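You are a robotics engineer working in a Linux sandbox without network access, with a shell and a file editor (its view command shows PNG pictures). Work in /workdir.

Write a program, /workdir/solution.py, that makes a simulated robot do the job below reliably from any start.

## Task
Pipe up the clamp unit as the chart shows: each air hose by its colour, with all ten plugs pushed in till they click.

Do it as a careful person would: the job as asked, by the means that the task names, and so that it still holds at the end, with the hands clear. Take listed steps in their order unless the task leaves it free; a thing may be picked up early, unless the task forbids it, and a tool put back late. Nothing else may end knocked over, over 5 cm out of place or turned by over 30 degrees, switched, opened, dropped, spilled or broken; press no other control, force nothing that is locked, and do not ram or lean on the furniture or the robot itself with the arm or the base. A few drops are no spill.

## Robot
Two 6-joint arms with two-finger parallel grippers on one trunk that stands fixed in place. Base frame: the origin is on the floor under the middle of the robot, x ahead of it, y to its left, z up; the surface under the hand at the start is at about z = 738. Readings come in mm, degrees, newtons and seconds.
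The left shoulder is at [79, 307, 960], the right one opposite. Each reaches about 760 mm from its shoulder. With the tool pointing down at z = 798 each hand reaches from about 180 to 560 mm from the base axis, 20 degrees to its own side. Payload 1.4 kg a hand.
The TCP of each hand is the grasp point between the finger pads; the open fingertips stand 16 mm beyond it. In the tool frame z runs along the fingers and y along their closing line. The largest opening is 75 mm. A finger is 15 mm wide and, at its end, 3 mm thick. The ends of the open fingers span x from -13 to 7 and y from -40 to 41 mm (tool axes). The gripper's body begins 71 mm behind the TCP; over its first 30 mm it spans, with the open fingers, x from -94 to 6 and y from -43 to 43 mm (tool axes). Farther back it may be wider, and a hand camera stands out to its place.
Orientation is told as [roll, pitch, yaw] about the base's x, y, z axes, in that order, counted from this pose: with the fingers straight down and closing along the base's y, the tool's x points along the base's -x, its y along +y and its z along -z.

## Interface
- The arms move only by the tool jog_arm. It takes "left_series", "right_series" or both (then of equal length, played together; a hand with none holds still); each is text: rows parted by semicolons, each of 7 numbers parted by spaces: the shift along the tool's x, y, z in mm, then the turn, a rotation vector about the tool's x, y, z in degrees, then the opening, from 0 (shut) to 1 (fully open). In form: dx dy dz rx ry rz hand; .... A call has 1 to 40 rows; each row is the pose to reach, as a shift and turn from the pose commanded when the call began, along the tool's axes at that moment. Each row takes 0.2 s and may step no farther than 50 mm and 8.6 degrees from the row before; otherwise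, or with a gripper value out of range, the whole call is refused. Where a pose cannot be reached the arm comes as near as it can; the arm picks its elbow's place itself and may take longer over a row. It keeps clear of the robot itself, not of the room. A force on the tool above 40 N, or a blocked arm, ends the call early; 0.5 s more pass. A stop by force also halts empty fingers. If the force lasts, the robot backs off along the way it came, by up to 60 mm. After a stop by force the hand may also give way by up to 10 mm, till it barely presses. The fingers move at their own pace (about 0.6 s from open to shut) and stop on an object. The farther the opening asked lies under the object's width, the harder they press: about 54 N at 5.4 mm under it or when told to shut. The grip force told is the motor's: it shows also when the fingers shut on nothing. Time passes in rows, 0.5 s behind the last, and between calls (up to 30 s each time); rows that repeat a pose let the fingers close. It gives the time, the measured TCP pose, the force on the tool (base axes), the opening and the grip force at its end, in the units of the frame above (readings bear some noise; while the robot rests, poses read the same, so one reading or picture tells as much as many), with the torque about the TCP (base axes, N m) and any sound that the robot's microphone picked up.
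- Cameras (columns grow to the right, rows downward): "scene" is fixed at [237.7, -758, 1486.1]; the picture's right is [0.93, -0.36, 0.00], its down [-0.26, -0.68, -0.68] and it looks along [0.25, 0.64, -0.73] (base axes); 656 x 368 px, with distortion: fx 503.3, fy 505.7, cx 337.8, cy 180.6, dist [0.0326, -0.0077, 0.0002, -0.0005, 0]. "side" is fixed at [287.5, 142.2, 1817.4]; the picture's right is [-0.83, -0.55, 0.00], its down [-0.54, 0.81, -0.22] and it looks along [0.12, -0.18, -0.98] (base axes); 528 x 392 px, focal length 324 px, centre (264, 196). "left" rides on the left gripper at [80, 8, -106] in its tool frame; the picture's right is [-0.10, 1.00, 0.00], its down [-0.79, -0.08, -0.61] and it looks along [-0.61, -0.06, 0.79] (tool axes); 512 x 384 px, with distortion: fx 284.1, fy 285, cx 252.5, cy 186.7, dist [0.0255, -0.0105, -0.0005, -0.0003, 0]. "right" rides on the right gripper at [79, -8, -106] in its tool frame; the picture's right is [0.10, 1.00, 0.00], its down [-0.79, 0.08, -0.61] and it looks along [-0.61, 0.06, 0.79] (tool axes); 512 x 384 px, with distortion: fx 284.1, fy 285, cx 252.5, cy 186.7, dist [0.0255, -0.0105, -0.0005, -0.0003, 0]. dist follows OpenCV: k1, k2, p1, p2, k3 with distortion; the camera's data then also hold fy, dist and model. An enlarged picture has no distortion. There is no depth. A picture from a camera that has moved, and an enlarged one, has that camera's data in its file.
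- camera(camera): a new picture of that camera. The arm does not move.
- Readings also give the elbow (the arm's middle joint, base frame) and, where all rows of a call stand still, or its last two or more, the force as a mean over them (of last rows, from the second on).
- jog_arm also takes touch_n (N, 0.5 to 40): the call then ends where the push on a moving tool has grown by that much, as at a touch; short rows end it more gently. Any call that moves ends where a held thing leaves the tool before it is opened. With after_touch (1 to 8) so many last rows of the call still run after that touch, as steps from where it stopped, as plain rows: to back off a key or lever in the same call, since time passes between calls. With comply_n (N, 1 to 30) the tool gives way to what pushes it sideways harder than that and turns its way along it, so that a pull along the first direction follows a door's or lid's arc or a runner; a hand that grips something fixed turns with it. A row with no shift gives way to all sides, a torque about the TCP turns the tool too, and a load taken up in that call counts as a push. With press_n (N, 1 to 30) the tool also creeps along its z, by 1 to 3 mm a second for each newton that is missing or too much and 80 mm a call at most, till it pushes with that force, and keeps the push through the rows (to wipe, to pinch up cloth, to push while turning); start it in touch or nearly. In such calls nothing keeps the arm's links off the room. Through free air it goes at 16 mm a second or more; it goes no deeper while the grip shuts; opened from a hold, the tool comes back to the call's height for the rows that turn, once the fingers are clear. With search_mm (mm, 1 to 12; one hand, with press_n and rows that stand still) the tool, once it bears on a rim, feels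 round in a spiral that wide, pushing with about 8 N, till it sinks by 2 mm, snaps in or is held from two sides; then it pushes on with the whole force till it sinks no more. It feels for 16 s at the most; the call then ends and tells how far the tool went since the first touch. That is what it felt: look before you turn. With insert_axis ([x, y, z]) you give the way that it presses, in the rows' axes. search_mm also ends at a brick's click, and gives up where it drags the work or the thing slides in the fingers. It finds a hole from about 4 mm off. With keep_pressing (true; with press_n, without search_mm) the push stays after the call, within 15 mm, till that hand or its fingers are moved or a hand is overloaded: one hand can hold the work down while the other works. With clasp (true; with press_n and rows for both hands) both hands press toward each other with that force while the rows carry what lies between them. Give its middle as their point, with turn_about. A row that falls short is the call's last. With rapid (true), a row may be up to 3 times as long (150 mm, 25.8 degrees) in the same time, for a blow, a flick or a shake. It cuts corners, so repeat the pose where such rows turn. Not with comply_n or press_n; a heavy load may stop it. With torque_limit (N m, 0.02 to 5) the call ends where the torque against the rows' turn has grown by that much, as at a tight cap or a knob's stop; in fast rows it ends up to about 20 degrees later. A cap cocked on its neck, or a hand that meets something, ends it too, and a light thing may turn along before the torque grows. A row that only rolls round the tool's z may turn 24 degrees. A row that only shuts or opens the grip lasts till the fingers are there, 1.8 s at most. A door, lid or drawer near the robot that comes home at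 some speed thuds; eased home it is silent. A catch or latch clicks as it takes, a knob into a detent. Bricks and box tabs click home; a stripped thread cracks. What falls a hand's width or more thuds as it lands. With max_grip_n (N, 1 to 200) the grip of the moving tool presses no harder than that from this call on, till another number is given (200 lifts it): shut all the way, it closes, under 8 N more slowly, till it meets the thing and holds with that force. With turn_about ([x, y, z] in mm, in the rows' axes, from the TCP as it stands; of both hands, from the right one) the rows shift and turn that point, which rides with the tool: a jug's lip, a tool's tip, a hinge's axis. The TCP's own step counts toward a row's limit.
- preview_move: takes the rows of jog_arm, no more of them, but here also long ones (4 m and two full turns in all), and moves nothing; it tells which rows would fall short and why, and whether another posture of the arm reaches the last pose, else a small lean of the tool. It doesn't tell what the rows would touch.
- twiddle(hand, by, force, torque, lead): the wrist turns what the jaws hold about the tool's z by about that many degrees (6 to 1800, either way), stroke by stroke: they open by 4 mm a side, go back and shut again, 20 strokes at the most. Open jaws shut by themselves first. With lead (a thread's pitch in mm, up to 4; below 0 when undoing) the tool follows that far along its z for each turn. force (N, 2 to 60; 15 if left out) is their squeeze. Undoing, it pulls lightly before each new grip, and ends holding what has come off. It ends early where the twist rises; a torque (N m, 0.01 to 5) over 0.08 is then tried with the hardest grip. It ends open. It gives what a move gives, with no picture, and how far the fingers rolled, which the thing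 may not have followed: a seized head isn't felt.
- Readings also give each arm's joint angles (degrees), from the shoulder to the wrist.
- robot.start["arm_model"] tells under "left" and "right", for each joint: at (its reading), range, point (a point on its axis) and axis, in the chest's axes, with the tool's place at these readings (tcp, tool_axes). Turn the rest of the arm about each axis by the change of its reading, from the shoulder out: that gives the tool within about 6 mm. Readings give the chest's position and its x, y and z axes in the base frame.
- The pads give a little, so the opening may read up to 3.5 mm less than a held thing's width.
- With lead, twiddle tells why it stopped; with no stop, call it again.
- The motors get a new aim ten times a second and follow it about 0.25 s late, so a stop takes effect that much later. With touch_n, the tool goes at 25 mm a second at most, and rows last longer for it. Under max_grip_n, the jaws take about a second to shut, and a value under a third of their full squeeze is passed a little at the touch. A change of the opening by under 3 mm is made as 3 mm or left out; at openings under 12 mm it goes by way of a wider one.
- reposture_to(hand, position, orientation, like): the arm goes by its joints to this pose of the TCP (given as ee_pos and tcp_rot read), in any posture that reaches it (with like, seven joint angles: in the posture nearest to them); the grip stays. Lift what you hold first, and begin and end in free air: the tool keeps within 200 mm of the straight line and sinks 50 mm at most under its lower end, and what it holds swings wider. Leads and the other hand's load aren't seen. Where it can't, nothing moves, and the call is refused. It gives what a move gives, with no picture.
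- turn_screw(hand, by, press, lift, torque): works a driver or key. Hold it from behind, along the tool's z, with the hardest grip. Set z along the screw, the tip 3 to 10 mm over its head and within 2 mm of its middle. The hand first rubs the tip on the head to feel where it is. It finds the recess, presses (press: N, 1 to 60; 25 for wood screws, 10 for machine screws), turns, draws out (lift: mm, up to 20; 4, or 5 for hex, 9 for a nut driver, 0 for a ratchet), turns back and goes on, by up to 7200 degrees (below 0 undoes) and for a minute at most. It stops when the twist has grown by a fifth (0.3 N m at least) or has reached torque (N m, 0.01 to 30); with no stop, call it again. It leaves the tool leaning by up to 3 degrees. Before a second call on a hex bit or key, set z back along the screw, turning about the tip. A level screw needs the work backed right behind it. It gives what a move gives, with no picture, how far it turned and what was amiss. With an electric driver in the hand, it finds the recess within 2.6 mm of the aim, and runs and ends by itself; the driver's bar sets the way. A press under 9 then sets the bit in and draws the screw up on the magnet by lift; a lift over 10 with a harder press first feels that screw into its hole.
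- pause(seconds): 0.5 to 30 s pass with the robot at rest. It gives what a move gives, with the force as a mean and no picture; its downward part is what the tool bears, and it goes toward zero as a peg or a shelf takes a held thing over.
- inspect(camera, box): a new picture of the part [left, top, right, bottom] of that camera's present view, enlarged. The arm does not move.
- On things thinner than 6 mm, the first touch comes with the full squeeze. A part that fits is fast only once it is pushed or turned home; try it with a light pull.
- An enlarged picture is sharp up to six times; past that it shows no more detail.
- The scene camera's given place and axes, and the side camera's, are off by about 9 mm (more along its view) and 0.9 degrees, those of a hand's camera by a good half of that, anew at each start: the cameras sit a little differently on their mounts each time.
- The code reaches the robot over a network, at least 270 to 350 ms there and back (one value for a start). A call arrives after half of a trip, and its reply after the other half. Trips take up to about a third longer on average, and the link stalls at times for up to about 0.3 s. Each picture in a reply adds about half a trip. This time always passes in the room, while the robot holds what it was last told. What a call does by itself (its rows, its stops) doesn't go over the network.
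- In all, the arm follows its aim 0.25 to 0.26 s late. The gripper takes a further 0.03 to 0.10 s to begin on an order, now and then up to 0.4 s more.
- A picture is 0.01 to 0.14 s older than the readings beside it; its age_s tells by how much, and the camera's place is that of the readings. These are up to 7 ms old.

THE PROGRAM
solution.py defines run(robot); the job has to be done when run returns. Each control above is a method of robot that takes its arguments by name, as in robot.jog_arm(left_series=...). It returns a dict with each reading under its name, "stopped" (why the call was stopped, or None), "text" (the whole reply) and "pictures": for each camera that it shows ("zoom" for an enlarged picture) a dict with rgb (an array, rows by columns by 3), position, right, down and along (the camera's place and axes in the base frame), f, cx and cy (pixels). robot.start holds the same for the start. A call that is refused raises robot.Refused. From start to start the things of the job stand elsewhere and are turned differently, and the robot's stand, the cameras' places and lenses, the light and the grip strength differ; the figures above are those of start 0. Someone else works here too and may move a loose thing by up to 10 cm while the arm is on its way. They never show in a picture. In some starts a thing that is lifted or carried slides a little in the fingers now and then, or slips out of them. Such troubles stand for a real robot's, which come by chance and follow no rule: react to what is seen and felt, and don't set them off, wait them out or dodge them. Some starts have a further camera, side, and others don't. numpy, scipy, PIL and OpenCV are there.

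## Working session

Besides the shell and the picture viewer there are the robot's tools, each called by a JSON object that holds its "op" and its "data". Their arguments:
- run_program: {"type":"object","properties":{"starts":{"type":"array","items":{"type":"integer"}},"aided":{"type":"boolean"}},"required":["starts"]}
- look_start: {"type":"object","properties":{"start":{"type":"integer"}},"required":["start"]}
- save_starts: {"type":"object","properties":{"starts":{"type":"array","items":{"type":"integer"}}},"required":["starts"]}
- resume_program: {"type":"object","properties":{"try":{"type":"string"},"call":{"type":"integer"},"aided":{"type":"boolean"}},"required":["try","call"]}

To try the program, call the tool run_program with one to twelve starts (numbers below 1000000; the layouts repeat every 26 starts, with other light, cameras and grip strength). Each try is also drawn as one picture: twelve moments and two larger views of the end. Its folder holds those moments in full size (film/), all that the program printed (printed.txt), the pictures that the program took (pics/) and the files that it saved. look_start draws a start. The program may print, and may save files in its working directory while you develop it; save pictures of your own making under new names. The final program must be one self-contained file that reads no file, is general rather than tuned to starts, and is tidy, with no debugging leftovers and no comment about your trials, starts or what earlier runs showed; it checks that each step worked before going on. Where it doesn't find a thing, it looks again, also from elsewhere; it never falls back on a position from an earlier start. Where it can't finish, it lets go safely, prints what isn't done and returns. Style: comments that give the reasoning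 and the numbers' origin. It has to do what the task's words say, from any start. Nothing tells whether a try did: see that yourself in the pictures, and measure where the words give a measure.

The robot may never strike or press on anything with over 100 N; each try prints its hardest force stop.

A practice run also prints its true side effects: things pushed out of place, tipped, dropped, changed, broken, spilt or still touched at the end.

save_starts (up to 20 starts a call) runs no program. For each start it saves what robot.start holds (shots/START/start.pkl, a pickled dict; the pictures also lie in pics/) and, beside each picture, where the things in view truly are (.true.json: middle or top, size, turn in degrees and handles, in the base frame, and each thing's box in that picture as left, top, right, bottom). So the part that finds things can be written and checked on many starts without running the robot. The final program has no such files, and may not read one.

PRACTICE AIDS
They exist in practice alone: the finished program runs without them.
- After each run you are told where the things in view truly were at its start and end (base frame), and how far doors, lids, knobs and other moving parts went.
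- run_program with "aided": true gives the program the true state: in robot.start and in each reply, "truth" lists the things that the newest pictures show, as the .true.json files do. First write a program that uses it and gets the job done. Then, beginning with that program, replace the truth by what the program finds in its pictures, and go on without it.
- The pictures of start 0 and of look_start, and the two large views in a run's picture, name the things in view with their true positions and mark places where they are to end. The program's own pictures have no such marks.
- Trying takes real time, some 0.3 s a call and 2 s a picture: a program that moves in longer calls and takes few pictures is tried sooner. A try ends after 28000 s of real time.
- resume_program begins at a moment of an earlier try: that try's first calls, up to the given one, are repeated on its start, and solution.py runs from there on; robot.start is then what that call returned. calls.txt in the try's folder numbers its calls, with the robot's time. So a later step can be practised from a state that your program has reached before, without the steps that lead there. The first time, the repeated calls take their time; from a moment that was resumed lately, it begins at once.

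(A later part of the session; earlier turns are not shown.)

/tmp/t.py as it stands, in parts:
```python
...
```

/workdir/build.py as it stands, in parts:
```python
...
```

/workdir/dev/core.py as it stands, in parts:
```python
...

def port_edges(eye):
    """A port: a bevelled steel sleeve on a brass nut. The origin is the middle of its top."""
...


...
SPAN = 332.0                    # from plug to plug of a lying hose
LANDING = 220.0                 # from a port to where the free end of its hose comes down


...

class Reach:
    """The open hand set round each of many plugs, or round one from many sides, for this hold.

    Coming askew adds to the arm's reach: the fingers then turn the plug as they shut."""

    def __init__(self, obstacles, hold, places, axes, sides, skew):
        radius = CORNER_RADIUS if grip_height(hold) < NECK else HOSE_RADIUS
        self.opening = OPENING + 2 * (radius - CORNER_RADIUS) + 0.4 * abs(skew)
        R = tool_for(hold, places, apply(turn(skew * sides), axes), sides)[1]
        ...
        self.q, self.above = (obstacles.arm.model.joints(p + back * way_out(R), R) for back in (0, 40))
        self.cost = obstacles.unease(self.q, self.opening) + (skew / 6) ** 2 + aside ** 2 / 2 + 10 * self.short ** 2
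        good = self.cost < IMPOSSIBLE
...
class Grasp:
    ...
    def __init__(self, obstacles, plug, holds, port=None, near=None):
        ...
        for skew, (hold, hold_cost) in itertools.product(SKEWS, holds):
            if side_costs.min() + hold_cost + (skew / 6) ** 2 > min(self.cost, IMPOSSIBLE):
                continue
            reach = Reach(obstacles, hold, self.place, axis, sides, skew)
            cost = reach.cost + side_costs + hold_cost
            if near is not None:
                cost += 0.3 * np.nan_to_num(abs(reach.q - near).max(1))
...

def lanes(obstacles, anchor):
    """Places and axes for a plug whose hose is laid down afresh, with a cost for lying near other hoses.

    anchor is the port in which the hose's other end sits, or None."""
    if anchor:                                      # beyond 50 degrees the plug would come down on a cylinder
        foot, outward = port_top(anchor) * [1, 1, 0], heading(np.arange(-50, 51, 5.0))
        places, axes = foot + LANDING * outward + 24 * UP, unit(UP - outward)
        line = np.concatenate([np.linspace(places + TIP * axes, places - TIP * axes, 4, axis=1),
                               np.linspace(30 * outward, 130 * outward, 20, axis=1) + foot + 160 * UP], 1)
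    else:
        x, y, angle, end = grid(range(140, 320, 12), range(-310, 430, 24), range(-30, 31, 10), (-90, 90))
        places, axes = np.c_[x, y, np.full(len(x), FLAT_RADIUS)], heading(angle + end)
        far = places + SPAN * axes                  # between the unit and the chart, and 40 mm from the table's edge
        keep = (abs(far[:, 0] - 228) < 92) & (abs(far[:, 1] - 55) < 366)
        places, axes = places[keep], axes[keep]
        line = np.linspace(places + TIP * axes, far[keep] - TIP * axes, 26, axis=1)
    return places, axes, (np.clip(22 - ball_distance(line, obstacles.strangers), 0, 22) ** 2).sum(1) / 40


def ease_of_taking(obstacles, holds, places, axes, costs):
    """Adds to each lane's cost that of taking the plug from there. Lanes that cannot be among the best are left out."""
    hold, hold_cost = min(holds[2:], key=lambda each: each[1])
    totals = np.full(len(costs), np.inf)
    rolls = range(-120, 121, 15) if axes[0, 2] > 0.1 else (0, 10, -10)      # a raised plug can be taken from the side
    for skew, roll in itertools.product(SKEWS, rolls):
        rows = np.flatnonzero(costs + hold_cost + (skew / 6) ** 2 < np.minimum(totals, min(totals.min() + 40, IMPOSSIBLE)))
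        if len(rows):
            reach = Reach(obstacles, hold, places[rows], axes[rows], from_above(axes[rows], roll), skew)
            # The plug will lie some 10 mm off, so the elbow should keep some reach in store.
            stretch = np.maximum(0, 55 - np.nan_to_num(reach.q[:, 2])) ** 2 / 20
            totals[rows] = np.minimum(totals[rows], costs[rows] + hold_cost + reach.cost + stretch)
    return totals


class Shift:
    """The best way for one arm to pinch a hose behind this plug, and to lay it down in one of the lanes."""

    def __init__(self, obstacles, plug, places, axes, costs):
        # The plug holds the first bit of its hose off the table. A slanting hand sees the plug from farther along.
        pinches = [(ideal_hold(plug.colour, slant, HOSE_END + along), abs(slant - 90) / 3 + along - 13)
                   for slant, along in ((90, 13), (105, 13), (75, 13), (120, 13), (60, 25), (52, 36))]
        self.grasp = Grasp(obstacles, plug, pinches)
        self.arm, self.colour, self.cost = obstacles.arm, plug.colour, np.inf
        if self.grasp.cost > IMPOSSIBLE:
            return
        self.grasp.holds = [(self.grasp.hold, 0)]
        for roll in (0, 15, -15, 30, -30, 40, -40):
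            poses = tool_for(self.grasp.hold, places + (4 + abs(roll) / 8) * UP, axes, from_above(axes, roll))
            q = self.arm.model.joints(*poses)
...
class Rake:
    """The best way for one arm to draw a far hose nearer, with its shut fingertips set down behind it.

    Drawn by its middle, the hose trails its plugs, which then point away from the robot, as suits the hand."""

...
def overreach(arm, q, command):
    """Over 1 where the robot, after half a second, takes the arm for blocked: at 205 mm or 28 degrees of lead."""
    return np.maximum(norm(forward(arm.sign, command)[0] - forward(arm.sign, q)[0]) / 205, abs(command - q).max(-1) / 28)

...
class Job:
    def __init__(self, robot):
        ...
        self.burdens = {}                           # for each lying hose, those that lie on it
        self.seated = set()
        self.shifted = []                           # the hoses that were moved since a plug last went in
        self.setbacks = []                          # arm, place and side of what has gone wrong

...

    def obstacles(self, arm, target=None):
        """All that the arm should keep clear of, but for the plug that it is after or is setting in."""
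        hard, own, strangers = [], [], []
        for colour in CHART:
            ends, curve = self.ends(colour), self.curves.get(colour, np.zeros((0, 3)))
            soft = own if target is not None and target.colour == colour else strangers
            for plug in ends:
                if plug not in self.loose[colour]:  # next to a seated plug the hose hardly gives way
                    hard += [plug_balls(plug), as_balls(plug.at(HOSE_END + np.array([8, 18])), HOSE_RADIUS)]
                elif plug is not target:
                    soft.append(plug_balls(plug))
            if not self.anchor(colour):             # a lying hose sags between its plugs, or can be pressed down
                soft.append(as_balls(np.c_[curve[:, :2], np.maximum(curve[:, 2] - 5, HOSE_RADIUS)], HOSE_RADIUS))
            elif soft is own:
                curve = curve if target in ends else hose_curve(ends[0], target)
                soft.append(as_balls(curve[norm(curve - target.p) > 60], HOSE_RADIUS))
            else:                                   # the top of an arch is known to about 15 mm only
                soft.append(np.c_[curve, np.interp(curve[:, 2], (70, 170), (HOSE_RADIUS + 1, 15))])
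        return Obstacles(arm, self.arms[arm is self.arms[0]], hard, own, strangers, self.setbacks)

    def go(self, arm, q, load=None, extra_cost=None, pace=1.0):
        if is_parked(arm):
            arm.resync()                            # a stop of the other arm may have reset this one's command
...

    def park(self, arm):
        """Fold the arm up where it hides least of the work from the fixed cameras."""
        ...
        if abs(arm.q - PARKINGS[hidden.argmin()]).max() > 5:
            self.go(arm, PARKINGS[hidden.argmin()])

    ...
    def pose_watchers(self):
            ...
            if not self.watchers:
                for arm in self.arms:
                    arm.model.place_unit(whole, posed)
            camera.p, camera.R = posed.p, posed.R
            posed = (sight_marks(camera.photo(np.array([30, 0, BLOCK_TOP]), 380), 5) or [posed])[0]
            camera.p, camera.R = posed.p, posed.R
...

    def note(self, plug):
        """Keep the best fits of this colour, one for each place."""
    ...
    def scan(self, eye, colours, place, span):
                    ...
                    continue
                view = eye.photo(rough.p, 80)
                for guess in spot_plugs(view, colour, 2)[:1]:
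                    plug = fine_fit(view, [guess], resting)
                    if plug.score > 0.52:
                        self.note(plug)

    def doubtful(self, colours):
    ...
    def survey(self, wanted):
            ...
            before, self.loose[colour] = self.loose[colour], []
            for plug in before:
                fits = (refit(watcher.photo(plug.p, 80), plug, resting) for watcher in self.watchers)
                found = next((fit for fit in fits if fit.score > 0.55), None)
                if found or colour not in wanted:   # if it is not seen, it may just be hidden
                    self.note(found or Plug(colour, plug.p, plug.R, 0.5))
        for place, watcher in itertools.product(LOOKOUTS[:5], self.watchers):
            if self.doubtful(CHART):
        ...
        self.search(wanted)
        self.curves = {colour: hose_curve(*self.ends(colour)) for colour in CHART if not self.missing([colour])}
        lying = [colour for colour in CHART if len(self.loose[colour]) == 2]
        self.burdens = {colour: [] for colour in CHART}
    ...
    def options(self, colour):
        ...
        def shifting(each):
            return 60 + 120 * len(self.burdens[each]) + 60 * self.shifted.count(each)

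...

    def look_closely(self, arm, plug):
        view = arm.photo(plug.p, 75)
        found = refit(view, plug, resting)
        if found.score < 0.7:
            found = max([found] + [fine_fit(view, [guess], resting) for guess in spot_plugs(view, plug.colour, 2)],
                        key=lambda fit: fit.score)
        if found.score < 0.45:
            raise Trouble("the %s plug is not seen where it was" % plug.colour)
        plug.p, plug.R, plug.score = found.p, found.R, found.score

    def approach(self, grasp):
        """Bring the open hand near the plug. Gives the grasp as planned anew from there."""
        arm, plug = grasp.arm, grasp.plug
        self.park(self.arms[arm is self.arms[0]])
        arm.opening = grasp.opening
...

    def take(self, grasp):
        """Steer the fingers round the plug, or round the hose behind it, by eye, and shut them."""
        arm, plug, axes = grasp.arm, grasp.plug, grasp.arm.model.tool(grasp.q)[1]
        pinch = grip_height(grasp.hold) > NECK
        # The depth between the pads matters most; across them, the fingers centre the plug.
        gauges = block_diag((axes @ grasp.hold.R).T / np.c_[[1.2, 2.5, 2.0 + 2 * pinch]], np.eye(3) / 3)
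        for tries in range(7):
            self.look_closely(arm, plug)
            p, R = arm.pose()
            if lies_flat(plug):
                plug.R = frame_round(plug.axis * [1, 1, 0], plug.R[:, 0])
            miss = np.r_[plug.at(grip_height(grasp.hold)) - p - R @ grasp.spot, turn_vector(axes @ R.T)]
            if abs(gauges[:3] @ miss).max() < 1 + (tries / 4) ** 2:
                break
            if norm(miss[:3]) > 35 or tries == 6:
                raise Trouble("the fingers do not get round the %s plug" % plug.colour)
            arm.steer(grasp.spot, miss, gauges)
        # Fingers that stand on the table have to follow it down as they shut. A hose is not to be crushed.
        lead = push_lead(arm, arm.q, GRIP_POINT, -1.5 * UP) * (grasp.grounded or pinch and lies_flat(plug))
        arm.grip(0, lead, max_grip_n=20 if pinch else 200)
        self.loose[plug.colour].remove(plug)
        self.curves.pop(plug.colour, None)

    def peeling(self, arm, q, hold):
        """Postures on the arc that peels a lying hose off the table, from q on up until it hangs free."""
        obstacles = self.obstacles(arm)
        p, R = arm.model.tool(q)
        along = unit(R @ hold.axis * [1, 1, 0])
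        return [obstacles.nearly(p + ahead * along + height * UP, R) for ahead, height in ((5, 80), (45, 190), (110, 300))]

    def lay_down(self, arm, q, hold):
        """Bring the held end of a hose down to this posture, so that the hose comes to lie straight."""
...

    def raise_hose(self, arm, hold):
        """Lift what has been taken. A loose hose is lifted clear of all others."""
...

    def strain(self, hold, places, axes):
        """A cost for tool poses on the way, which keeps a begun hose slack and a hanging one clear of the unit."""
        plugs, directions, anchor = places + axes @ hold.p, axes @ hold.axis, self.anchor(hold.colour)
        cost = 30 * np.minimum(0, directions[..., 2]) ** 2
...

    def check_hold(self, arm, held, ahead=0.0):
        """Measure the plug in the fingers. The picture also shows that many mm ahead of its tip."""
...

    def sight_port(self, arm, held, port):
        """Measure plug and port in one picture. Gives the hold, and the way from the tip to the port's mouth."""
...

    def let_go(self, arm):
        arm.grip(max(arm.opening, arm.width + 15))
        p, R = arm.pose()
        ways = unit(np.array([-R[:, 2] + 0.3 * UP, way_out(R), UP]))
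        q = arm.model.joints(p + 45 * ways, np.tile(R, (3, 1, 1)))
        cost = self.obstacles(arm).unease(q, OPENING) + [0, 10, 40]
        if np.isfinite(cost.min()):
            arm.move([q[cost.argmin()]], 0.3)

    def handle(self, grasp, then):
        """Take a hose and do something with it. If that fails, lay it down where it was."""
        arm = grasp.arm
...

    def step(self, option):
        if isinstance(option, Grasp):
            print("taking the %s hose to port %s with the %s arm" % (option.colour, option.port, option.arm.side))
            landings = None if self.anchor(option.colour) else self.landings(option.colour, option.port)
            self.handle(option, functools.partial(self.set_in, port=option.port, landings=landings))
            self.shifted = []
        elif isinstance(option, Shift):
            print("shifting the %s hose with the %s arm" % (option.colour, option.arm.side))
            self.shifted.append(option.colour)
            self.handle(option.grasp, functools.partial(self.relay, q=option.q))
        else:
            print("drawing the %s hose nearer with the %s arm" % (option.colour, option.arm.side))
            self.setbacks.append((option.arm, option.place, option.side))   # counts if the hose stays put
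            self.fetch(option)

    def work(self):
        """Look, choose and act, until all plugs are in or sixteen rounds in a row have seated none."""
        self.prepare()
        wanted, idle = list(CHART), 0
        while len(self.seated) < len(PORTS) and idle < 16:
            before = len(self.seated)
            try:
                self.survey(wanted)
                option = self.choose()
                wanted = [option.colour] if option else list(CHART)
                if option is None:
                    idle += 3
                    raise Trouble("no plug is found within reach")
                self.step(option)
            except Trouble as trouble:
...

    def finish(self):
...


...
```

```bash
cd /workdir/dev; cat > e.py <<'E'
from ed import *
# ---- plan
sub('g','''LANDING = 220.0                 # from a port to where the free end of its hose comes down
''','''LANDING = 225.0                 # from a port to where the free end of its hose rests firmly

# Slants and grip heights that serve to shift a hose, though not to set its plug in. A plug holds
# the first bit of its hose off the table, and a slanting hand sees the plug from farther along.
HOSE_PINCHES = ((90, 35), (105, 35), (75, 35), (120, 35), (60, 47), (52, 58))
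PLUG_PINCHES = ((90, 4), (105, 4), (75, 4), (64, 4))
BACK_PINCHES = ((-90, 4), (-108, 4), (-72, 4))      # with the hose on the camera's side
''')
sub('g','''        self.opening = OPENING + 2 * (radius - CORNER_RADIUS) + 0.4 * abs(skew)''','''        self.opening = OPENING + 1.5 * (radius - CORNER_RADIUS) + 0.4 * abs(skew)''')
sub('g','''            cost = reach.cost + side_costs + hold_cost
''','''            # A raised plug that the fingers have to turn ends up to 8 degrees more slanted than planned.
            cost = reach.cost + side_costs + hold_cost + 2 * abs(skew) * (port is not None and axis[2] > 0.2)
''')
fun('g','lanes','''
def lanes(obstacles, anchor):
    """Places and axes for a plug whose hose is laid down afresh, with a cost for lying near other hoses.

    anchor is the port in which the hose's other end sits, or None."""
    if anchor:                                      # beyond 50 degrees the plug would come down on a cylinder
        foot, outward = port_top(anchor) * [1, 1, 0], heading(np.arange(-50, 51, 5.0))
        places, axes = foot + LANDING * outward + 22 * UP, unit(UP - outward)
        far = places
        line = np.concatenate([np.linspace(places + TIP * axes, places - TIP * axes, 4, axis=1),
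                               np.linspace(30 * outward, 130 * outward, 20, axis=1) + foot + 160 * UP], 1)
    else:
        x, y, angle, end = grid(range(140, 320, 12), range(-310, 430, 24), range(-30, 31, 10), (-90, 90))
        places, axes = np.c_[x, y, np.full(len(x), FLAT_RADIUS)], heading(angle + end)
        far = places + SPAN * axes
        line = np.linspace(places + TIP * axes, far - TIP * axes, 26, axis=1)
    keep = np.all(abs(far[:, :2] - [228, 55]) < [92, 366], 1)   # between unit and chart, 40 mm from the table's edge
    crowded = (np.clip(22 - ball_distance(line[keep], obstacles.strangers), 0, 22) ** 2).sum(1) / 40
    return places[keep], axes[keep], crowded


def rolls_for(axes, most):
    """How far the hand may be rolled about plugs with these axes. A raised one can be held from the side."""
    most = 120 if axes[0, 2] > 0.1 else most
    return sorted(np.linspace(-most, most, 2 * int(np.ceil(most / 15)) + 1), key=abs)
''')
fun('g','ease_of_taking','''
def ease_of_taking(obstacles, holds, places, axes, costs):
    """Adds to each lane's cost that of taking the plug from there. Lanes that cannot be among the best are left out."""
    hold, hold_cost = min(holds[2:], key=lambda each: each[1])
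    costs, totals = costs + hold_cost, np.full(len(costs), np.inf)
    for skew, roll in itertools.product(SKEWS, rolls_for(axes, 10)):
        limit = np.minimum(totals, min(totals.min() + 40, IMPOSSIBLE))
        rows = np.flatnonzero(costs + skew_cost(skew, axes[0]) < limit)
        if len(rows):
            sides = from_above(axes[rows], roll)
            reach = Reach(obstacles, hold, places[rows], axes[rows], sides, skew)
            # The plug will lie some 10 mm off, so the elbow should keep some reach in store.
            stretch = np.maximum(0, 55 - np.nan_to_num(reach.q[:, 2])) ** 2 / 20
            totals[rows] = np.minimum(totals[rows], costs[rows] + reach.cost + stretch
                                      + obstacles.bad_luck(places[rows], sides))
    return totals


def laying(obstacles, hold, places, axes, costs, near):
    """Cost and posture of the best way to lay a held plug at one of these places, coming from the posture near."""
    options = []
    for roll in rolls_for(axes, 42):
        sides = from_above(axes, roll)
        q = obstacles.arm.model.joints(*tool_for(hold, places + (4 + min(abs(roll), 40) / 8) * UP, axes, sides))
        cost = (costs + obstacles.without_own().unease(q, OPENING) / 2 + obstacles.bad_luck(places, sides)
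                + min(abs(roll), 40) / 5 + np.nan_to_num(abs(q - near)[:, 5]) / 20)
        options.append((cost.min(), q[cost.argmin()]))
    return min(options, key=lambda option: option[0])
''')
sub('g','''            # A raised plug that the fingers have to turn ends up to 8 degrees more slanted than planned.
            cost = reach.cost + side_costs + hold_cost + 2 * abs(skew) * (port is not None and axis[2] > 0.2)
''','''            cost = reach.cost + side_costs + hold_cost
''')
sub('g','''class Reach:''','''def skew_cost(skew, axes):
    """Fingers that come askew turn the plug as they shut; a raised one then slips by up to 8 degrees of slant."""
    return (skew / 6) ** 2 + 2 * abs(skew) * (axes[..., 2] > 0.2)


class Reach:''')
sub('g','''    """The open hand set round each of many plugs, or round one from many sides, for this hold.

    Coming askew adds to the arm's reach: the fingers then turn the plug as they shut."""''','''    """The open hand set round each of many plugs, or round one from many sides. A skew adds to the arm's reach."""''')
sub('g','obstacles.unease(self.q, self.opening) + (skew / 6) ** 2 + aside','obstacles.unease(self.q, self.opening) + skew_cost(skew, axes) + aside')
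sub('g','hold_cost + (skew / 6) ** 2 > min(self.cost','hold_cost + skew_cost(skew, axis) > min(self.cost')
fun('g','Shift','''
class Shift:
    """The best way for one arm to take a hose at this plug by one of the pinches, and to lay it in one of the lanes."""

    def __init__(self, obstacles, plug, pinches, targets):
        holds = [(ideal_hold(plug.colour, slant, height), abs(abs(slant) - 90) / 3 + max(0, height - 35))
                 for slant, height in pinches]
        self.arm, self.colour, self.targets = obstacles.arm, plug.colour, targets
        self.grasp = Grasp(obstacles, plug, holds)
        self.cost = self.grasp.cost
        if self.cost < IMPOSSIBLE:
            self.cost += laying(obstacles, self.grasp.hold, *targets, self.grasp.q)[0]
''')
sub('g','''    """The best way for one arm to draw a far hose nearer, with its shut fingertips set down behind it.

    Drawn by its middle, the hose trails its plugs, which then point away from the robot, as suits the hand."""''','''    """The best way for one arm to draw a far hose nearer, with its shut fingertips set down behind it."""''')
# ---- job
sub('h','''        self.seated = set()
''','''        self.seated = set()
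        self.held = None                            # the plug in hand, in the tool frame
''')
fun('h','obstacles','''
    def obstacles(self, arm, target=None):
        """All that the arm should keep clear of, but for the plug that it is after or is setting in."""
        hard, arches, strangers, own = [], [], [], []
        for colour in CHART:
            ends, curve = self.ends(colour), self.curves.get(colour, np.zeros((0, 3)))
            soft = own if target is not None and target.colour == colour else strangers
            for plug in ends:
                if plug not in self.loose[colour]:  # next to a seated plug the hose hardly gives way
                    hard += [plug_balls(plug), as_balls(plug.at(HOSE_END + np.array([8, 18])), HOSE_RADIUS)]
                elif plug is not target:
                    soft.append(plug_balls(plug))
            if not self.anchor(colour):             # a lying hose sags between its plugs, or can be pressed down
                soft.append(as_balls(np.c_[curve[:, :2], np.maximum(curve[:, 2] - 5, HOSE_RADIUS)], HOSE_RADIUS))
            elif soft is own:
                curve = curve if target in ends else hose_curve(ends[0], target)
                soft.append(as_balls(curve[norm(curve - target.p) > 60], HOSE_RADIUS))
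            else:                                   # the top of an arch is known to about 15 mm only
                soft.append(np.c_[curve, np.interp(curve[:, 2], (70, 170), (HOSE_RADIUS + 1, 15))])
                arches += list(curve) if set(CHART[colour]) <= self.seated else []
        return Obstacles(arm, self.arms[arm is self.arms[0]], hard, arches, strangers, own, self.setbacks)
''')
sub('h','''    def park(self, arm):''','''    def withdraw(self, arm):
        """Feel a way out from among the arches, in steps too short to pull hard at one."""
        for _ in range(5):
            obstacles, start = self.obstacles(arm), arm.pose()[0]
            hard, _, arches = obstacles.gaps(arm.q, arm.width)
            q, way = obstacles.step_out(arm.width) if hard < 3 or arches < 15 else (None, None)
            if q is None:
                return
            if not arm.move([q], 0.3) or norm(arm.pose()[0] - arm.model.tool(q)[0]) > 20:
                self.setbacks.append((arm, start, way))

    def park(self, arm):''')
sub('h','''            self.go(arm, PARKINGS[hidden.argmin()])''','''            self.withdraw(arm)
            self.go(arm, PARKINGS[hidden.argmin()])''')
sub('h','''                view = eye.photo(rough.p, 80)
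                for guess in spot_plugs(view, colour, 2)[:1]:
                    plug = fine_fit(view, [guess], resting)
                    if plug.score > 0.52:
                        self.note(plug)
''','''                plug = measure(eye.photo(rough.p, 85), colour)
                if plug and plug.score > 0.52:
                    self.note(plug)

    def confirm(self, plug):
        """The plug as the fixed cameras now see it. If they do not, it may just be hidden: then it is kept in doubt."""
        for watcher in self.watchers:
            found = measure(watcher.photo(plug.p, 80), plug.colour, plug)
            in_line = norm(np.cross(found.p - plug.p, unit(plug.p - watcher.p))) < 5
            if found.score > 0.55:
                return plug if in_line and found.score < min(0.75, plug.score) else found
        return Plug(plug.colour, plug.p, plug.R, min(plug.score, 0.5))
''')
sub('h','''            for plug in before:
                fits = (refit(watcher.photo(plug.p, 80), plug, resting) for watcher in self.watchers)
                found = next((fit for fit in fits if fit.score > 0.55), None)
                if found or colour not in wanted:   # if it is not seen, it may just be hidden
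                    self.note(found or Plug(colour, plug.p, plug.R, 0.5))
''','''            for plug in map(self.confirm, before):
                if plug.score > 0:                  # a mere guess has no score
                    self.note(plug)
''')
sub('h','''        self.curves = {colour: hose_curve(*self.ends(colour)) for colour in CHART if not self.missing([colour])}
''','''        for colour in CHART:
            self.bend(colour)
''')
sub('h','''    def note(self, plug):''','''    def bend(self, colour):
        """Guess how the hose runs, if both its ends are known."""
        self.curves.pop(colour, None)
        if not self.missing([colour]):
            self.curves[colour] = hose_curve(*self.ends(colour))

    def note(self, plug):''')
fun('h','shifts','''
    def targets(self, colour, aside=False):
        """Places, axes and costs for laying down a held plug: so that the hose is easy to take, or else just aside."""
        places, axes, crowded, costs = self.lanes(colour)
        costs = np.minimum(costs, crowded + places[:, 0] / 4 + 300 * (not aside)) + 2 * crowded * aside
        best = np.argsort(costs)[:200]
        places, axes, costs = places[best], axes[best], costs[best]
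        if self.anchor(colour):
            return places, axes, costs
        # Either end may be the one that is easy to take, but the end that is not held comes to lie less exactly.
        return np.r_[places, places + SPAN * axes], np.r_[axes, -axes], np.r_[costs, costs + 30]

    def shifts(self, colour, aside=False):
        """Ways to lay the hose down afresh. A begun hose curves away from its plug, so it is taken nearer to that."""
        targets = self.targets(colour, aside)
        pinches = HOSE_PINCHES[:3] + PLUG_PINCHES if self.anchor(colour) else HOSE_PINCHES + PLUG_PINCHES[:1]
        for family in (pinches, BACK_PINCHES):
            shifts = [Shift(self.obstacles(arm, plug), plug, family, targets)
                      for arm in self.workers for plug in self.loose[colour]]
            yield from shifts
            if min(shift.cost for shift in shifts) < targets[2].min() + 50:
                break
''')
sub('h','''            return 60 + 120 * len(self.burdens[each]) + 60 * self.shifted.count(each)''','''            return (30 if self.anchor(each) else 60) + 120 * len(self.burdens[each]) + 60 * self.shifted.count(each)''')
fun('h','look_closely','''
    def look_closely(self, arm, plug):
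        """Measure a loose plug anew with the hand's camera. If it is gone, look round for it."""
        found = measure(arm.photo(plug.p, 75), plug.colour, plug)
        if found.score < 0.48:
            self.loose[plug.colour].remove(plug)
            self.scan(arm, [plug.colour], plug.p, 260)
            self.bend(plug.colour)
            raise Trouble("the %s plug is not seen where it was" % plug.colour)
        moved = norm(found.at(HOSE_END) - plug.at(HOSE_END)) > 15
        plug.p, plug.R, plug.score = found.p, found.R, found.score
        if moved or self.anchor(plug.colour):
            self.bend(plug.colour)
''')
fun('h','take','''
    def take(self, grasp):
        """Steer the fingers round the plug, or round the hose behind it, by eye, and shut them."""
        arm, plug, axes = grasp.arm, grasp.plug, grasp.arm.model.tool(grasp.q)[1]
        pinch = grip_height(grasp.hold) > NECK
        # The depth between the pads matters most; across them, the fingers centre the plug.
        gauges = block_diag((axes @ grasp.hold.R).T / np.c_[[1.5, 3, 2 if grasp.port else 4]], np.eye(3) / 3)
        for tries in range(8):
            self.look_closely(arm, plug)
            p, R = arm.pose()
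            if lies_flat(plug):
                plug.R = frame_round(plug.axis * [1, 1, 0], plug.R[:, 0])
            spot = (plug.at(grip_height(grasp.hold)) - p) @ R
            miss = np.r_[R @ (spot - grasp.spot), turn_vector(axes @ R.T)]
            flees = norm(plug.p - grasp.place) > 12                     # the hand pushes it along: now or never
            if abs(gauges[:3] @ miss).max() < (3 if flees else 1 + tries / 4):
                break
            if flees or norm(miss[:3]) > 35 or tries == 7:
                raise Trouble("the fingers do not get round the %s plug" % plug.colour)
            if abs(spot[1]) > 6.5:                  # a finger would come down on it, so first line up from outside
                miss[:3] += 14 * way_out(axes)
            arm.steer(grasp.spot, miss, gauges)
        # Fingers that stand on the table have to follow it down as they shut. A hose is not to be crushed.
        lead = push_lead(arm, arm.q, GRIP_POINT, -1.5 * UP) * (grasp.grounded or pinch and lies_flat(plug))
        arm.grip(0, lead, max_grip_n=20 if pinch else 200)
        self.held = grasp.hold
        if pinch and arm.width < 1.5:
            raise Trouble("the fingers have missed the %s hose" % plug.colour)
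        if not pinch:
            self.check_hold(arm)
''')
fun('h','lay_down','''
    def lay_down(self, arm, q):
        """Bring the held end of a hose down to this posture, so that the hose comes to lie straight."""
        held, anchor = self.held, self.anchor(self.held.colour)
        p, R = arm.model.tool(q)
        way = [self.obstacles(arm).nearly(p + 50 * UP, R)] if anchor else self.peeling(arm, q)[::-1]
        self.go(arm, way[0], plug_balls(held), self.strain, 0.4)
        if not arm.move([*way[1:], q], 0.3) or arm.pose()[0][2] > p[2] + 30:
            raise Trouble("the %s hose could not be laid down" % held.colour)
        plug = held.out_of(*arm.pose())
        self.loose[held.colour] = [Plug(held.colour, plug.p, plug.R)]

    def put_down(self, arm, targets, fallback):
        """Lay the hose in hand at the best of the targets that the arm gets to, or else by the fallback posture."""
        for _ in range(3):
            cost, q = laying(self.obstacles(arm), self.held, *targets, arm.q)
            if cost > IMPOSSIBLE:
                break
            try:
                return self.lay_down(arm, q)
            except Trouble as trouble:
                print(trouble)
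                plug = self.held.out_of(*arm.model.tool(q))
                self.setbacks += 2 * [(arm, plug.p, plug.R[:, 0])]
        return self.lay_down(arm, fallback)
''')
sub('h','def peeling(self, arm, q, hold):','def peeling(self, arm, q):')
sub('h','along = unit(R @ hold.axis * [1, 1, 0])','along = unit(R @ self.held.axis * [1, 1, 0])')
sub('h','''        return [obstacles.nearly(p + ahead * along + height * UP, R) for ahead, height in ((5, 80), (45, 190), (110, 300))]''','''        return [obstacles.nearly(p + ahead * along + up * UP, R) for ahead, up in ((5, 80), (45, 190), (110, 300))]''')
fun('h','raise_hose','''
    def raise_hose(self, arm):
        """Lift what has been taken. A loose hose is lifted clear of all others."""
        colour = self.held.colour
        self.loose[colour] = []
        self.bend(colour)
        if self.anchor(colour):
            self.lift(arm, 50)
        elif not arm.move(self.peeling(arm, arm.q), 0.35):
            raise Trouble("the %s arm was stopped while it lifted the %s hose" % (arm.side, colour))
        if arm.width < 1.5:
            raise Trouble("the fingers have lost the %s hose" % colour)
''')
sub('h','''    def strain(self, hold, places, axes):
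        """A cost for tool poses on the way, which keeps a begun hose slack and a hanging one clear of the unit."""
''','''    def strain(self, places, axes):
        """A cost for tool poses on the way, which keeps a begun hose slack and a hanging one clear of the unit."""
        hold = self.held
''')
fun('h','check_hold','''
    def check_hold(self, arm, ahead=0.0):
        """Measure the plug in the fingers anew. Gives the picture, which also shows that many mm ahead of its tip."""
        def prior(p, axis):
            return np.concatenate([(p - held.p) / [4, 2, 4], (axis - held.axis) / [0.2, 0.04, 0.2]], -1)

        held = self.held
        if not 12 < arm.width < 19:
            raise Trouble("the fingers do not hold the %s plug: they are %.1f mm apart" % (held.colour, arm.width))
        view = arm.photo(held.out_of(*arm.pose()).at(-4 - ahead / 2), 48 + ahead)
        found = refit(view.moved(arm.model.camera_place, arm.model.camera_axes), held, prior)
        if found.score > min(0.55, max(0.4, held.score - 0.1)):         # else a hose hangs in front of the camera
            self.held = found
        return view
''')
fun('h','carry','''
    def choose_side(self, arm, port, landings):
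        """The side of the port on which the hand is to lie, for the plug as it is held."""
        held = self.held
        if landings:
            ways, way_costs = landings
            extra_cost = (way_costs - way_costs.min() + in_the_way(SIDES[:, None], ways)).min(1)
        else:
            R = arm.pose()[1]
            axis = R @ held.axis
            untwisted = turn(unit(np.cross(axis, UP)) * angle_between(axis, UP)) @ -R[:, 2] * [1, 1, 0]
            extra_cost = (angle_between(SIDES, untwisted) / 30) ** 2
        obstacles = self.obstacles(arm, seated_plug(held.colour, port))
        side, cost = best_side(obstacles, held, port, self.anchor(held.colour), extra_cost)
        if cost > IMPOSSIBLE or ((FINGER_CORNERS - held.p) @ held.axis).min() < COLLAR:
            raise Trouble("the %s plug cannot be set in as it is held" % held.colour)
        return side

    def carry(self, arm, port, side, landings):
        """Bring the held plug over the port, setting a free end down on the way."""
        held, foot = self.held, port_top(port) * [1, 1, 0]
        over = arm.model.joints(*tool_for(held, seated_plug(held.colour, port).p + 45 * UP, UP, side))
        keep_low = functools.partial(lifting, held)
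        if landings:
            # The end has to bear on the table before the plug is turned upright, or the hose would swing round.
            ways, way_costs = landings
            way = ways[(way_costs + in_the_way(side, ways)).argmin()]
            obstacles = self.obstacles(arm, seated_plug(held.colour, port))
            low = leaning(obstacles, held, foot + 135 * way - 135 * UP, way, over)
            high = leaning(obstacles, held, foot + (LANDING - 20) * way + 10 * UP, way, low)
            self.go(arm, high, plug_balls(held), self.strain, 0.35)
            self.go(arm, low, plug_balls(held), keep_low, 0.35)
            self.loose[held.colour] = [Plug(held.colour, foot + LANDING * way + 22 * UP, frame_round(UP - way, UP))]
        self.go(arm, over, plug_balls(held), self.strain if self.anchor(held.colour) else keep_low, 0.35)
        if norm(arm.pose()[0] - arm.model.tool(over)[0]) > 30:
            raise Trouble("the %s hose holds the hand back" % held.colour)
''')
fun('h','sight_port','''
    def sight_port(self, arm, port):
        """Measure plug and port in one picture. Gives the way from the tip to the port's mouth."""
        gap = self.held.out_of(*arm.pose()).at(TIP)[2] - PORT_TOP
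        mouth, found = find_port(self.check_hold(arm, max(gap + 14, 4)), port_top(port))
        return (mouth if found > 0.35 else port_top(port)) - self.held.out_of(*arm.pose()).at(TIP)
''')
fun('h','aim','''
    def aim(self, arm, port, offset):
        """Steer the arc on which the shoulder lowers the tip through the port's mouth, with the plug upright.

        Gives the shoulder's turn that puts the tip 3 mm deep."""
        for tries in range(9):
            miss = self.sight_port(arm, port) + offset
            miss = np.r_[miss, np.degrees(np.cross(arm.pose()[1] @ self.held.axis, UP))]
            fall = arm.sweeps(self.held.at(TIP))[1]
            off_arc = np.eye(6) - np.outer(fall / fall[2], np.eye(6)[2])
            gauges = np.vstack([off_arc[:2] / 0.6, off_arc[3:5] / 1.5, np.eye(6)[2] / 5])
            errors = norm((gauges[:4] @ miss).reshape(2, 2)) / [1, 1.3]
            if errors.max() < 1 + (tries / 6) ** 2 and -20 < miss[2] < -1:
                return (miss[2] - 3) / fall[2]
            if tries > 2 and norm(miss[:3] + 6 * UP) > 14:
                break
            arm.steer(self.held.at(TIP), miss + 6 * fall / fall[2], gauges)
        raise Trouble("something keeps the %s plug from port %s" % (self.held.colour, port))
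''')
fun('h','enter','''
    def enter(self, arm, port, side):
        """Set the nipple into the port. One joint alone lowers it, whose arc friction cannot bend."""
        self.check_hold(arm)
        for ahead, aside in ((0, 0), (0, 0), (1.3, 0), (-1.3, 0), (0, 1), (0, -1), (2.5, 0), (-2.5, 0)):
            hover = arm.model.joints(*tool_for(self.held, port_top(port) + (9 - TIP) * UP, UP, side))
            if not in_range(hover, 0.5) or abs(hover - arm.q).max() > 30:
                raise Trouble("the %s plug has turned too far in the fingers" % self.held.colour)
            arm.move([hover], 0.15)
            drop = self.aim(arm, port, ahead * side + aside * np.cross(UP, side) - 0.7 * UP)
            arm.creep(np.eye(6)[1] * drop, free=False)
            self.press(arm, 4)
            miss = self.sight_port(arm, port)
            if miss[2] > 2 and norm(miss[:2]) < 4:
                return
        raise Trouble("the %s plug did not find port %s" % (self.held.colour, port))
''')
fun('h','press','''
    def press(self, arm, force, rock=0.0):
        """Bear down on the plug with this force, as straight as the room allows, and rock it sideways (in N m)."""
        for askance in np.linspace(0, 0.2, 9):
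            lead, room = bear_down(arm, arm.q, self.held, force, askance)
            if room > 3:
                break
        _, R, _, axes = forward(arm.sign, arm.q)
        sway = rock * axes @ unit(R[:, 2] * [1, 1, 0]) / STIFFNESS
        commands = arm.q + lead + np.outer(np.linspace(-1, 1, 7 if rock else 4), sway)
        excess = overreach(arm, arm.q, commands).max()
        if excess > 1.4 or room < -2:
            return False
        if excess < 1:
            return arm.play(arm.spaced(commands, 0.4))
        return arm.play(arm.spaced([commands[-2], arm.q + 0.8 * lead / excess]))    # too short to count as blocked
''')
fun('h','push','''
    def push(self, arm, port):
        """Push ever harder until the plug snaps in, then ease off so that the arm does not spring.

        Friction in the wrist can hold the plug askew, so that it binds: a stubborn one is rocked."""
        self.sounds.discard("snap")
        for k, force in enumerate((8, 12, 16, 19, 21, 23, 25, 27, 29, 31, 34)):
            if "snap" in self.sounds or not self.press(arm, force, 0.4 * (-1) ** k * (force > 20)):
                break
        for share in (0.35, 0.1, 0):
            self.press(arm, share * force)
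        depth = self.sight_port(arm, port)[2]       # 13 mm when it is home; the latch takes the last three
        if depth < (9.5 if "snap" in self.sounds else 12):
            raise Trouble("the %s plug did not click in port %s" % (self.held.colour, port))
''')
fun('h','set_in','''
    def set_in(self, arm, port, landings):
        """Take the held plug to its port and push it home, from another side if need be."""
        self.choose_side(arm, port, landings)       # a hold that is of no use is best given up before the lift
        self.raise_hose(arm)
        for _ in range(3):
            self.check_hold(arm)
            side = self.choose_side(arm, port, landings)
            try:
                self.carry(arm, port, side, landings)
                landings = None
                self.enter(arm, port, side)
                self.push(arm, port)
                self.seated.add(port)
                return
            except Trouble as trouble:
                print(trouble)
                self.setbacks.append((arm, port_top(port), side))
                if self.in_port(arm) and self.lift(arm, 60) < 15:
                    self.press(arm, -14, 0.4)
                    self.lift(arm, 20)
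                if self.in_port(arm):
                    break
        raise Trouble("the %s plug does not go into port %s" % (self.held.colour, port))

    def in_port(self, arm):
        tip = self.held.out_of(*arm.pose()).at(TIP)
        return any(norm(tip - port_top(port)) < 16 for port in CHART[self.held.colour])
''')
fun('h','relay','')
fun('h','let_go','''
    def let_go(self, arm):
        """Open the fingers and draw them off the plug."""
        arm.grip(max(arm.opening, arm.width + 15))
        p, R = arm.pose()
        ways = unit(np.array([-R[:, 2] + 0.3 * UP, way_out(R), UP]))
        q = arm.model.joints(p + 45 * ways, np.tile(R, (3, 1, 1)))
        cost = self.obstacles(arm).unease(q, OPENING) + [0, 10, 40]
        if np.isfinite(cost.min()):
            arm.move([q[cost.argmin()]], 0.3)
''')
fun('h','handle','''
    def handle(self, grasp, targets=None):
        """Take a hose and set its plug in. If it has no port to go to, or fails to, lay it down for a better start."""
        arm, colour = grasp.arm, grasp.colour
        attempt, fallback = (arm, grasp.place, grasp.side), grasp.q + 0.1 * (grasp.above - grasp.q)
        landings = grasp.port and not self.anchor(colour) and self.landings(colour, grasp.port)
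        try:
            self.take(self.approach(grasp))
            if grasp.port:
                self.set_in(arm, grasp.port, landings)
            else:
                self.raise_hose(arm)
                self.put_down(arm, targets, fallback)
        except Trouble as trouble:
            print(trouble)
            self.setbacks.append(attempt)
            if self.held and arm.width > 1.5 and not self.in_port(arm):
                if self.anchor(colour) and self.loose[colour] and 12 < arm.width < 19:
                    self.raise_hose(arm)
                if norm(arm.pose()[0] - arm.model.tool(grasp.q)[0]) > 30 and grasp.plug not in self.loose[colour]:
                    self.loose[colour] = []
                    self.put_down(arm, self.targets(colour), fallback)
        finally:
            self.held = None
            self.bend(colour)
            self.let_go(arm)
''')
fun('h','step','''
    def step(self, option):
        if isinstance(option, Grasp):
            print("taking the %s hose to port %s with the %s arm" % (option.colour, option.port, option.arm.side))
            self.handle(option)
        elif isinstance(option, Shift):
            print("shifting the %s hose with the %s arm" % (option.colour, option.arm.side))
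            self.shifted.append(option.colour)
            self.handle(option.grasp, option.targets)
        else:
            print("drawing the %s hose nearer with the %s arm" % (option.colour, option.arm.side))
            self.setbacks.append((option.arm, option.place, option.side))   # counts if the hose stays put
            self.fetch(option)

    def check_seats(self):
        """Strike off each port that the fixed cameras see empty, or whose plug they see standing high."""
        for colour, watcher in itertools.product(CHART, self.watchers[:1]):
            for port in self.seated & set(CHART[colour]):
                if is_unseated(watcher.photo(port_top(port) + 10 * UP, 70), seated_plug(colour, port)):
                    print("the %s plug has come out of port %s" % (colour, port))
                    self.seated.remove(port)
''')
fun('h','work','''
    def work(self):
        """Look, choose and act, until all plugs are in or sixteen rounds in a row have got no farther."""
        self.prepare()
        wanted, most, idle = list(CHART), 0, 0
        while idle < 16:
            try:
                for arm in self.arms:
                    self.park(arm)
                if "pop" in self.sounds or len(self.seated) == len(PORTS):
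                    self.sounds.clear()
                    self.check_seats()
                if len(self.seated) == len(PORTS):
                    return
                self.survey(wanted)
                option = self.choose()
                wanted = [option.colour] if option else list(CHART)
                if option is None:
                    idle += 3
                    raise Trouble("no plug is found within reach")
                self.step(option)
            except Trouble as trouble:
                print(trouble)
            idle += 1
            if len(self.seated) > most:
                most, idle, self.shifted = len(self.seated), 0, []
''')
sub('h','''        for arm in self.arms:
            self.park(arm)
        for colour in CHART:
            before''','''        for colour in CHART:
            before''')
sub('d','''def port_edges(eye):''','''def is_unseated(view, seated):
    """Whether the picture clearly shows that this plug is not home: it stands high, or its port's hole is open."""
    def prior(p, axis):
        return np.concatenate([(p - seated.p) / [1, 1, 6], axis[..., :2] / 0.02], -1)

    found = refit(view, seated, prior)
    if found.score > 0.65:
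        return found.p[2] - seated.p[2] > 2
    return any(norm(find_marks(view, 2)[0] - seated.at(COLLAR)) < 1)


def port_edges(eye):''')
sub('g','''at 205 mm or 28 degrees of lead."""
    return np.maximum(norm(forward(arm.sign, command)[0] - forward(arm.sign, q)[0]) / 205, abs(command - q).max(-1) / 28)''','''at 195 mm or 27 degrees of lead."""
    shift = forward(arm.sign, command)[0] - forward(arm.sign, q)[0]
    return np.maximum(norm(shift) / 195, abs(command - q).max(-1) / 27)''')
E
python3 e.py; cd ..; python3 build.py; cd dev; python3 t.py
```

```text
032_start21 521 [25.7 -2.   9.2] [119.9  76.2  85. ]
    [ 1.  -0.  -0.1] [31.   8.  16.4] 0.43s
    [ 0.5 -0.2  0.8] [34.7  6.6 14.2] 0.35s
    [ 0.5 -0.4  0.8] [57.5  4.4 14.3] 0.30s
    [-0.3 -0.3  0.9] [89.8 10.5 22.5] 0.28s
    [-0.3 -0.3  0.9] [124.2  29.3  41.3] 0.30s
   path [124.2  29.3  41.3] 0.01s
032_start21 502 [ 24.1 -17.1  -6. ] [143.6   8.8  67.6]
    [ 0.7 -0.6 -0.3] [31.8  9.  26.7] 0.45s
   path [31.8  9.  26.7] 1.35s
032_start2 337 [  3.1 -15.5  -7.7] [  94.9 -178.    81.4]
    [ 0.5 -0.6  0.6] [23.5  5.3 11.3] 0.38s
    [0.1 0.1 1. ] [60.7 19.8 28.5] 0.33s
   path [60.7 18.8 28.5] 1.24s
032_start102 1130 [ 33.8 -16.   -6.7] [ 171.7 -120.2   63.5]
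    [ 0.5 -0.2  0.9] [68.3 27.4 37.9] 0.32s
   path [68.3 24.4 36.4] 0.01s
032_start12 1070 [ 46.5 -14.4  -2.4] [116.8  39.2 149.9]
    [0.3 0.1 1. ] [83.4 10.6 22.6] 0.33s
    [-0.  -0.4  0.9] [118.1  39.7  51.7] 0.31s
   path [118.1  39.7  51.7] 0.02s
032_start12 1100 [43.  -6.2  5.1] [129.4 121.6 105.2]
    [0.2 0.2 1. ] [63.7 21.5 31.6] 0.55s
   path [63.7 11.6 23.6] 0.01s
```

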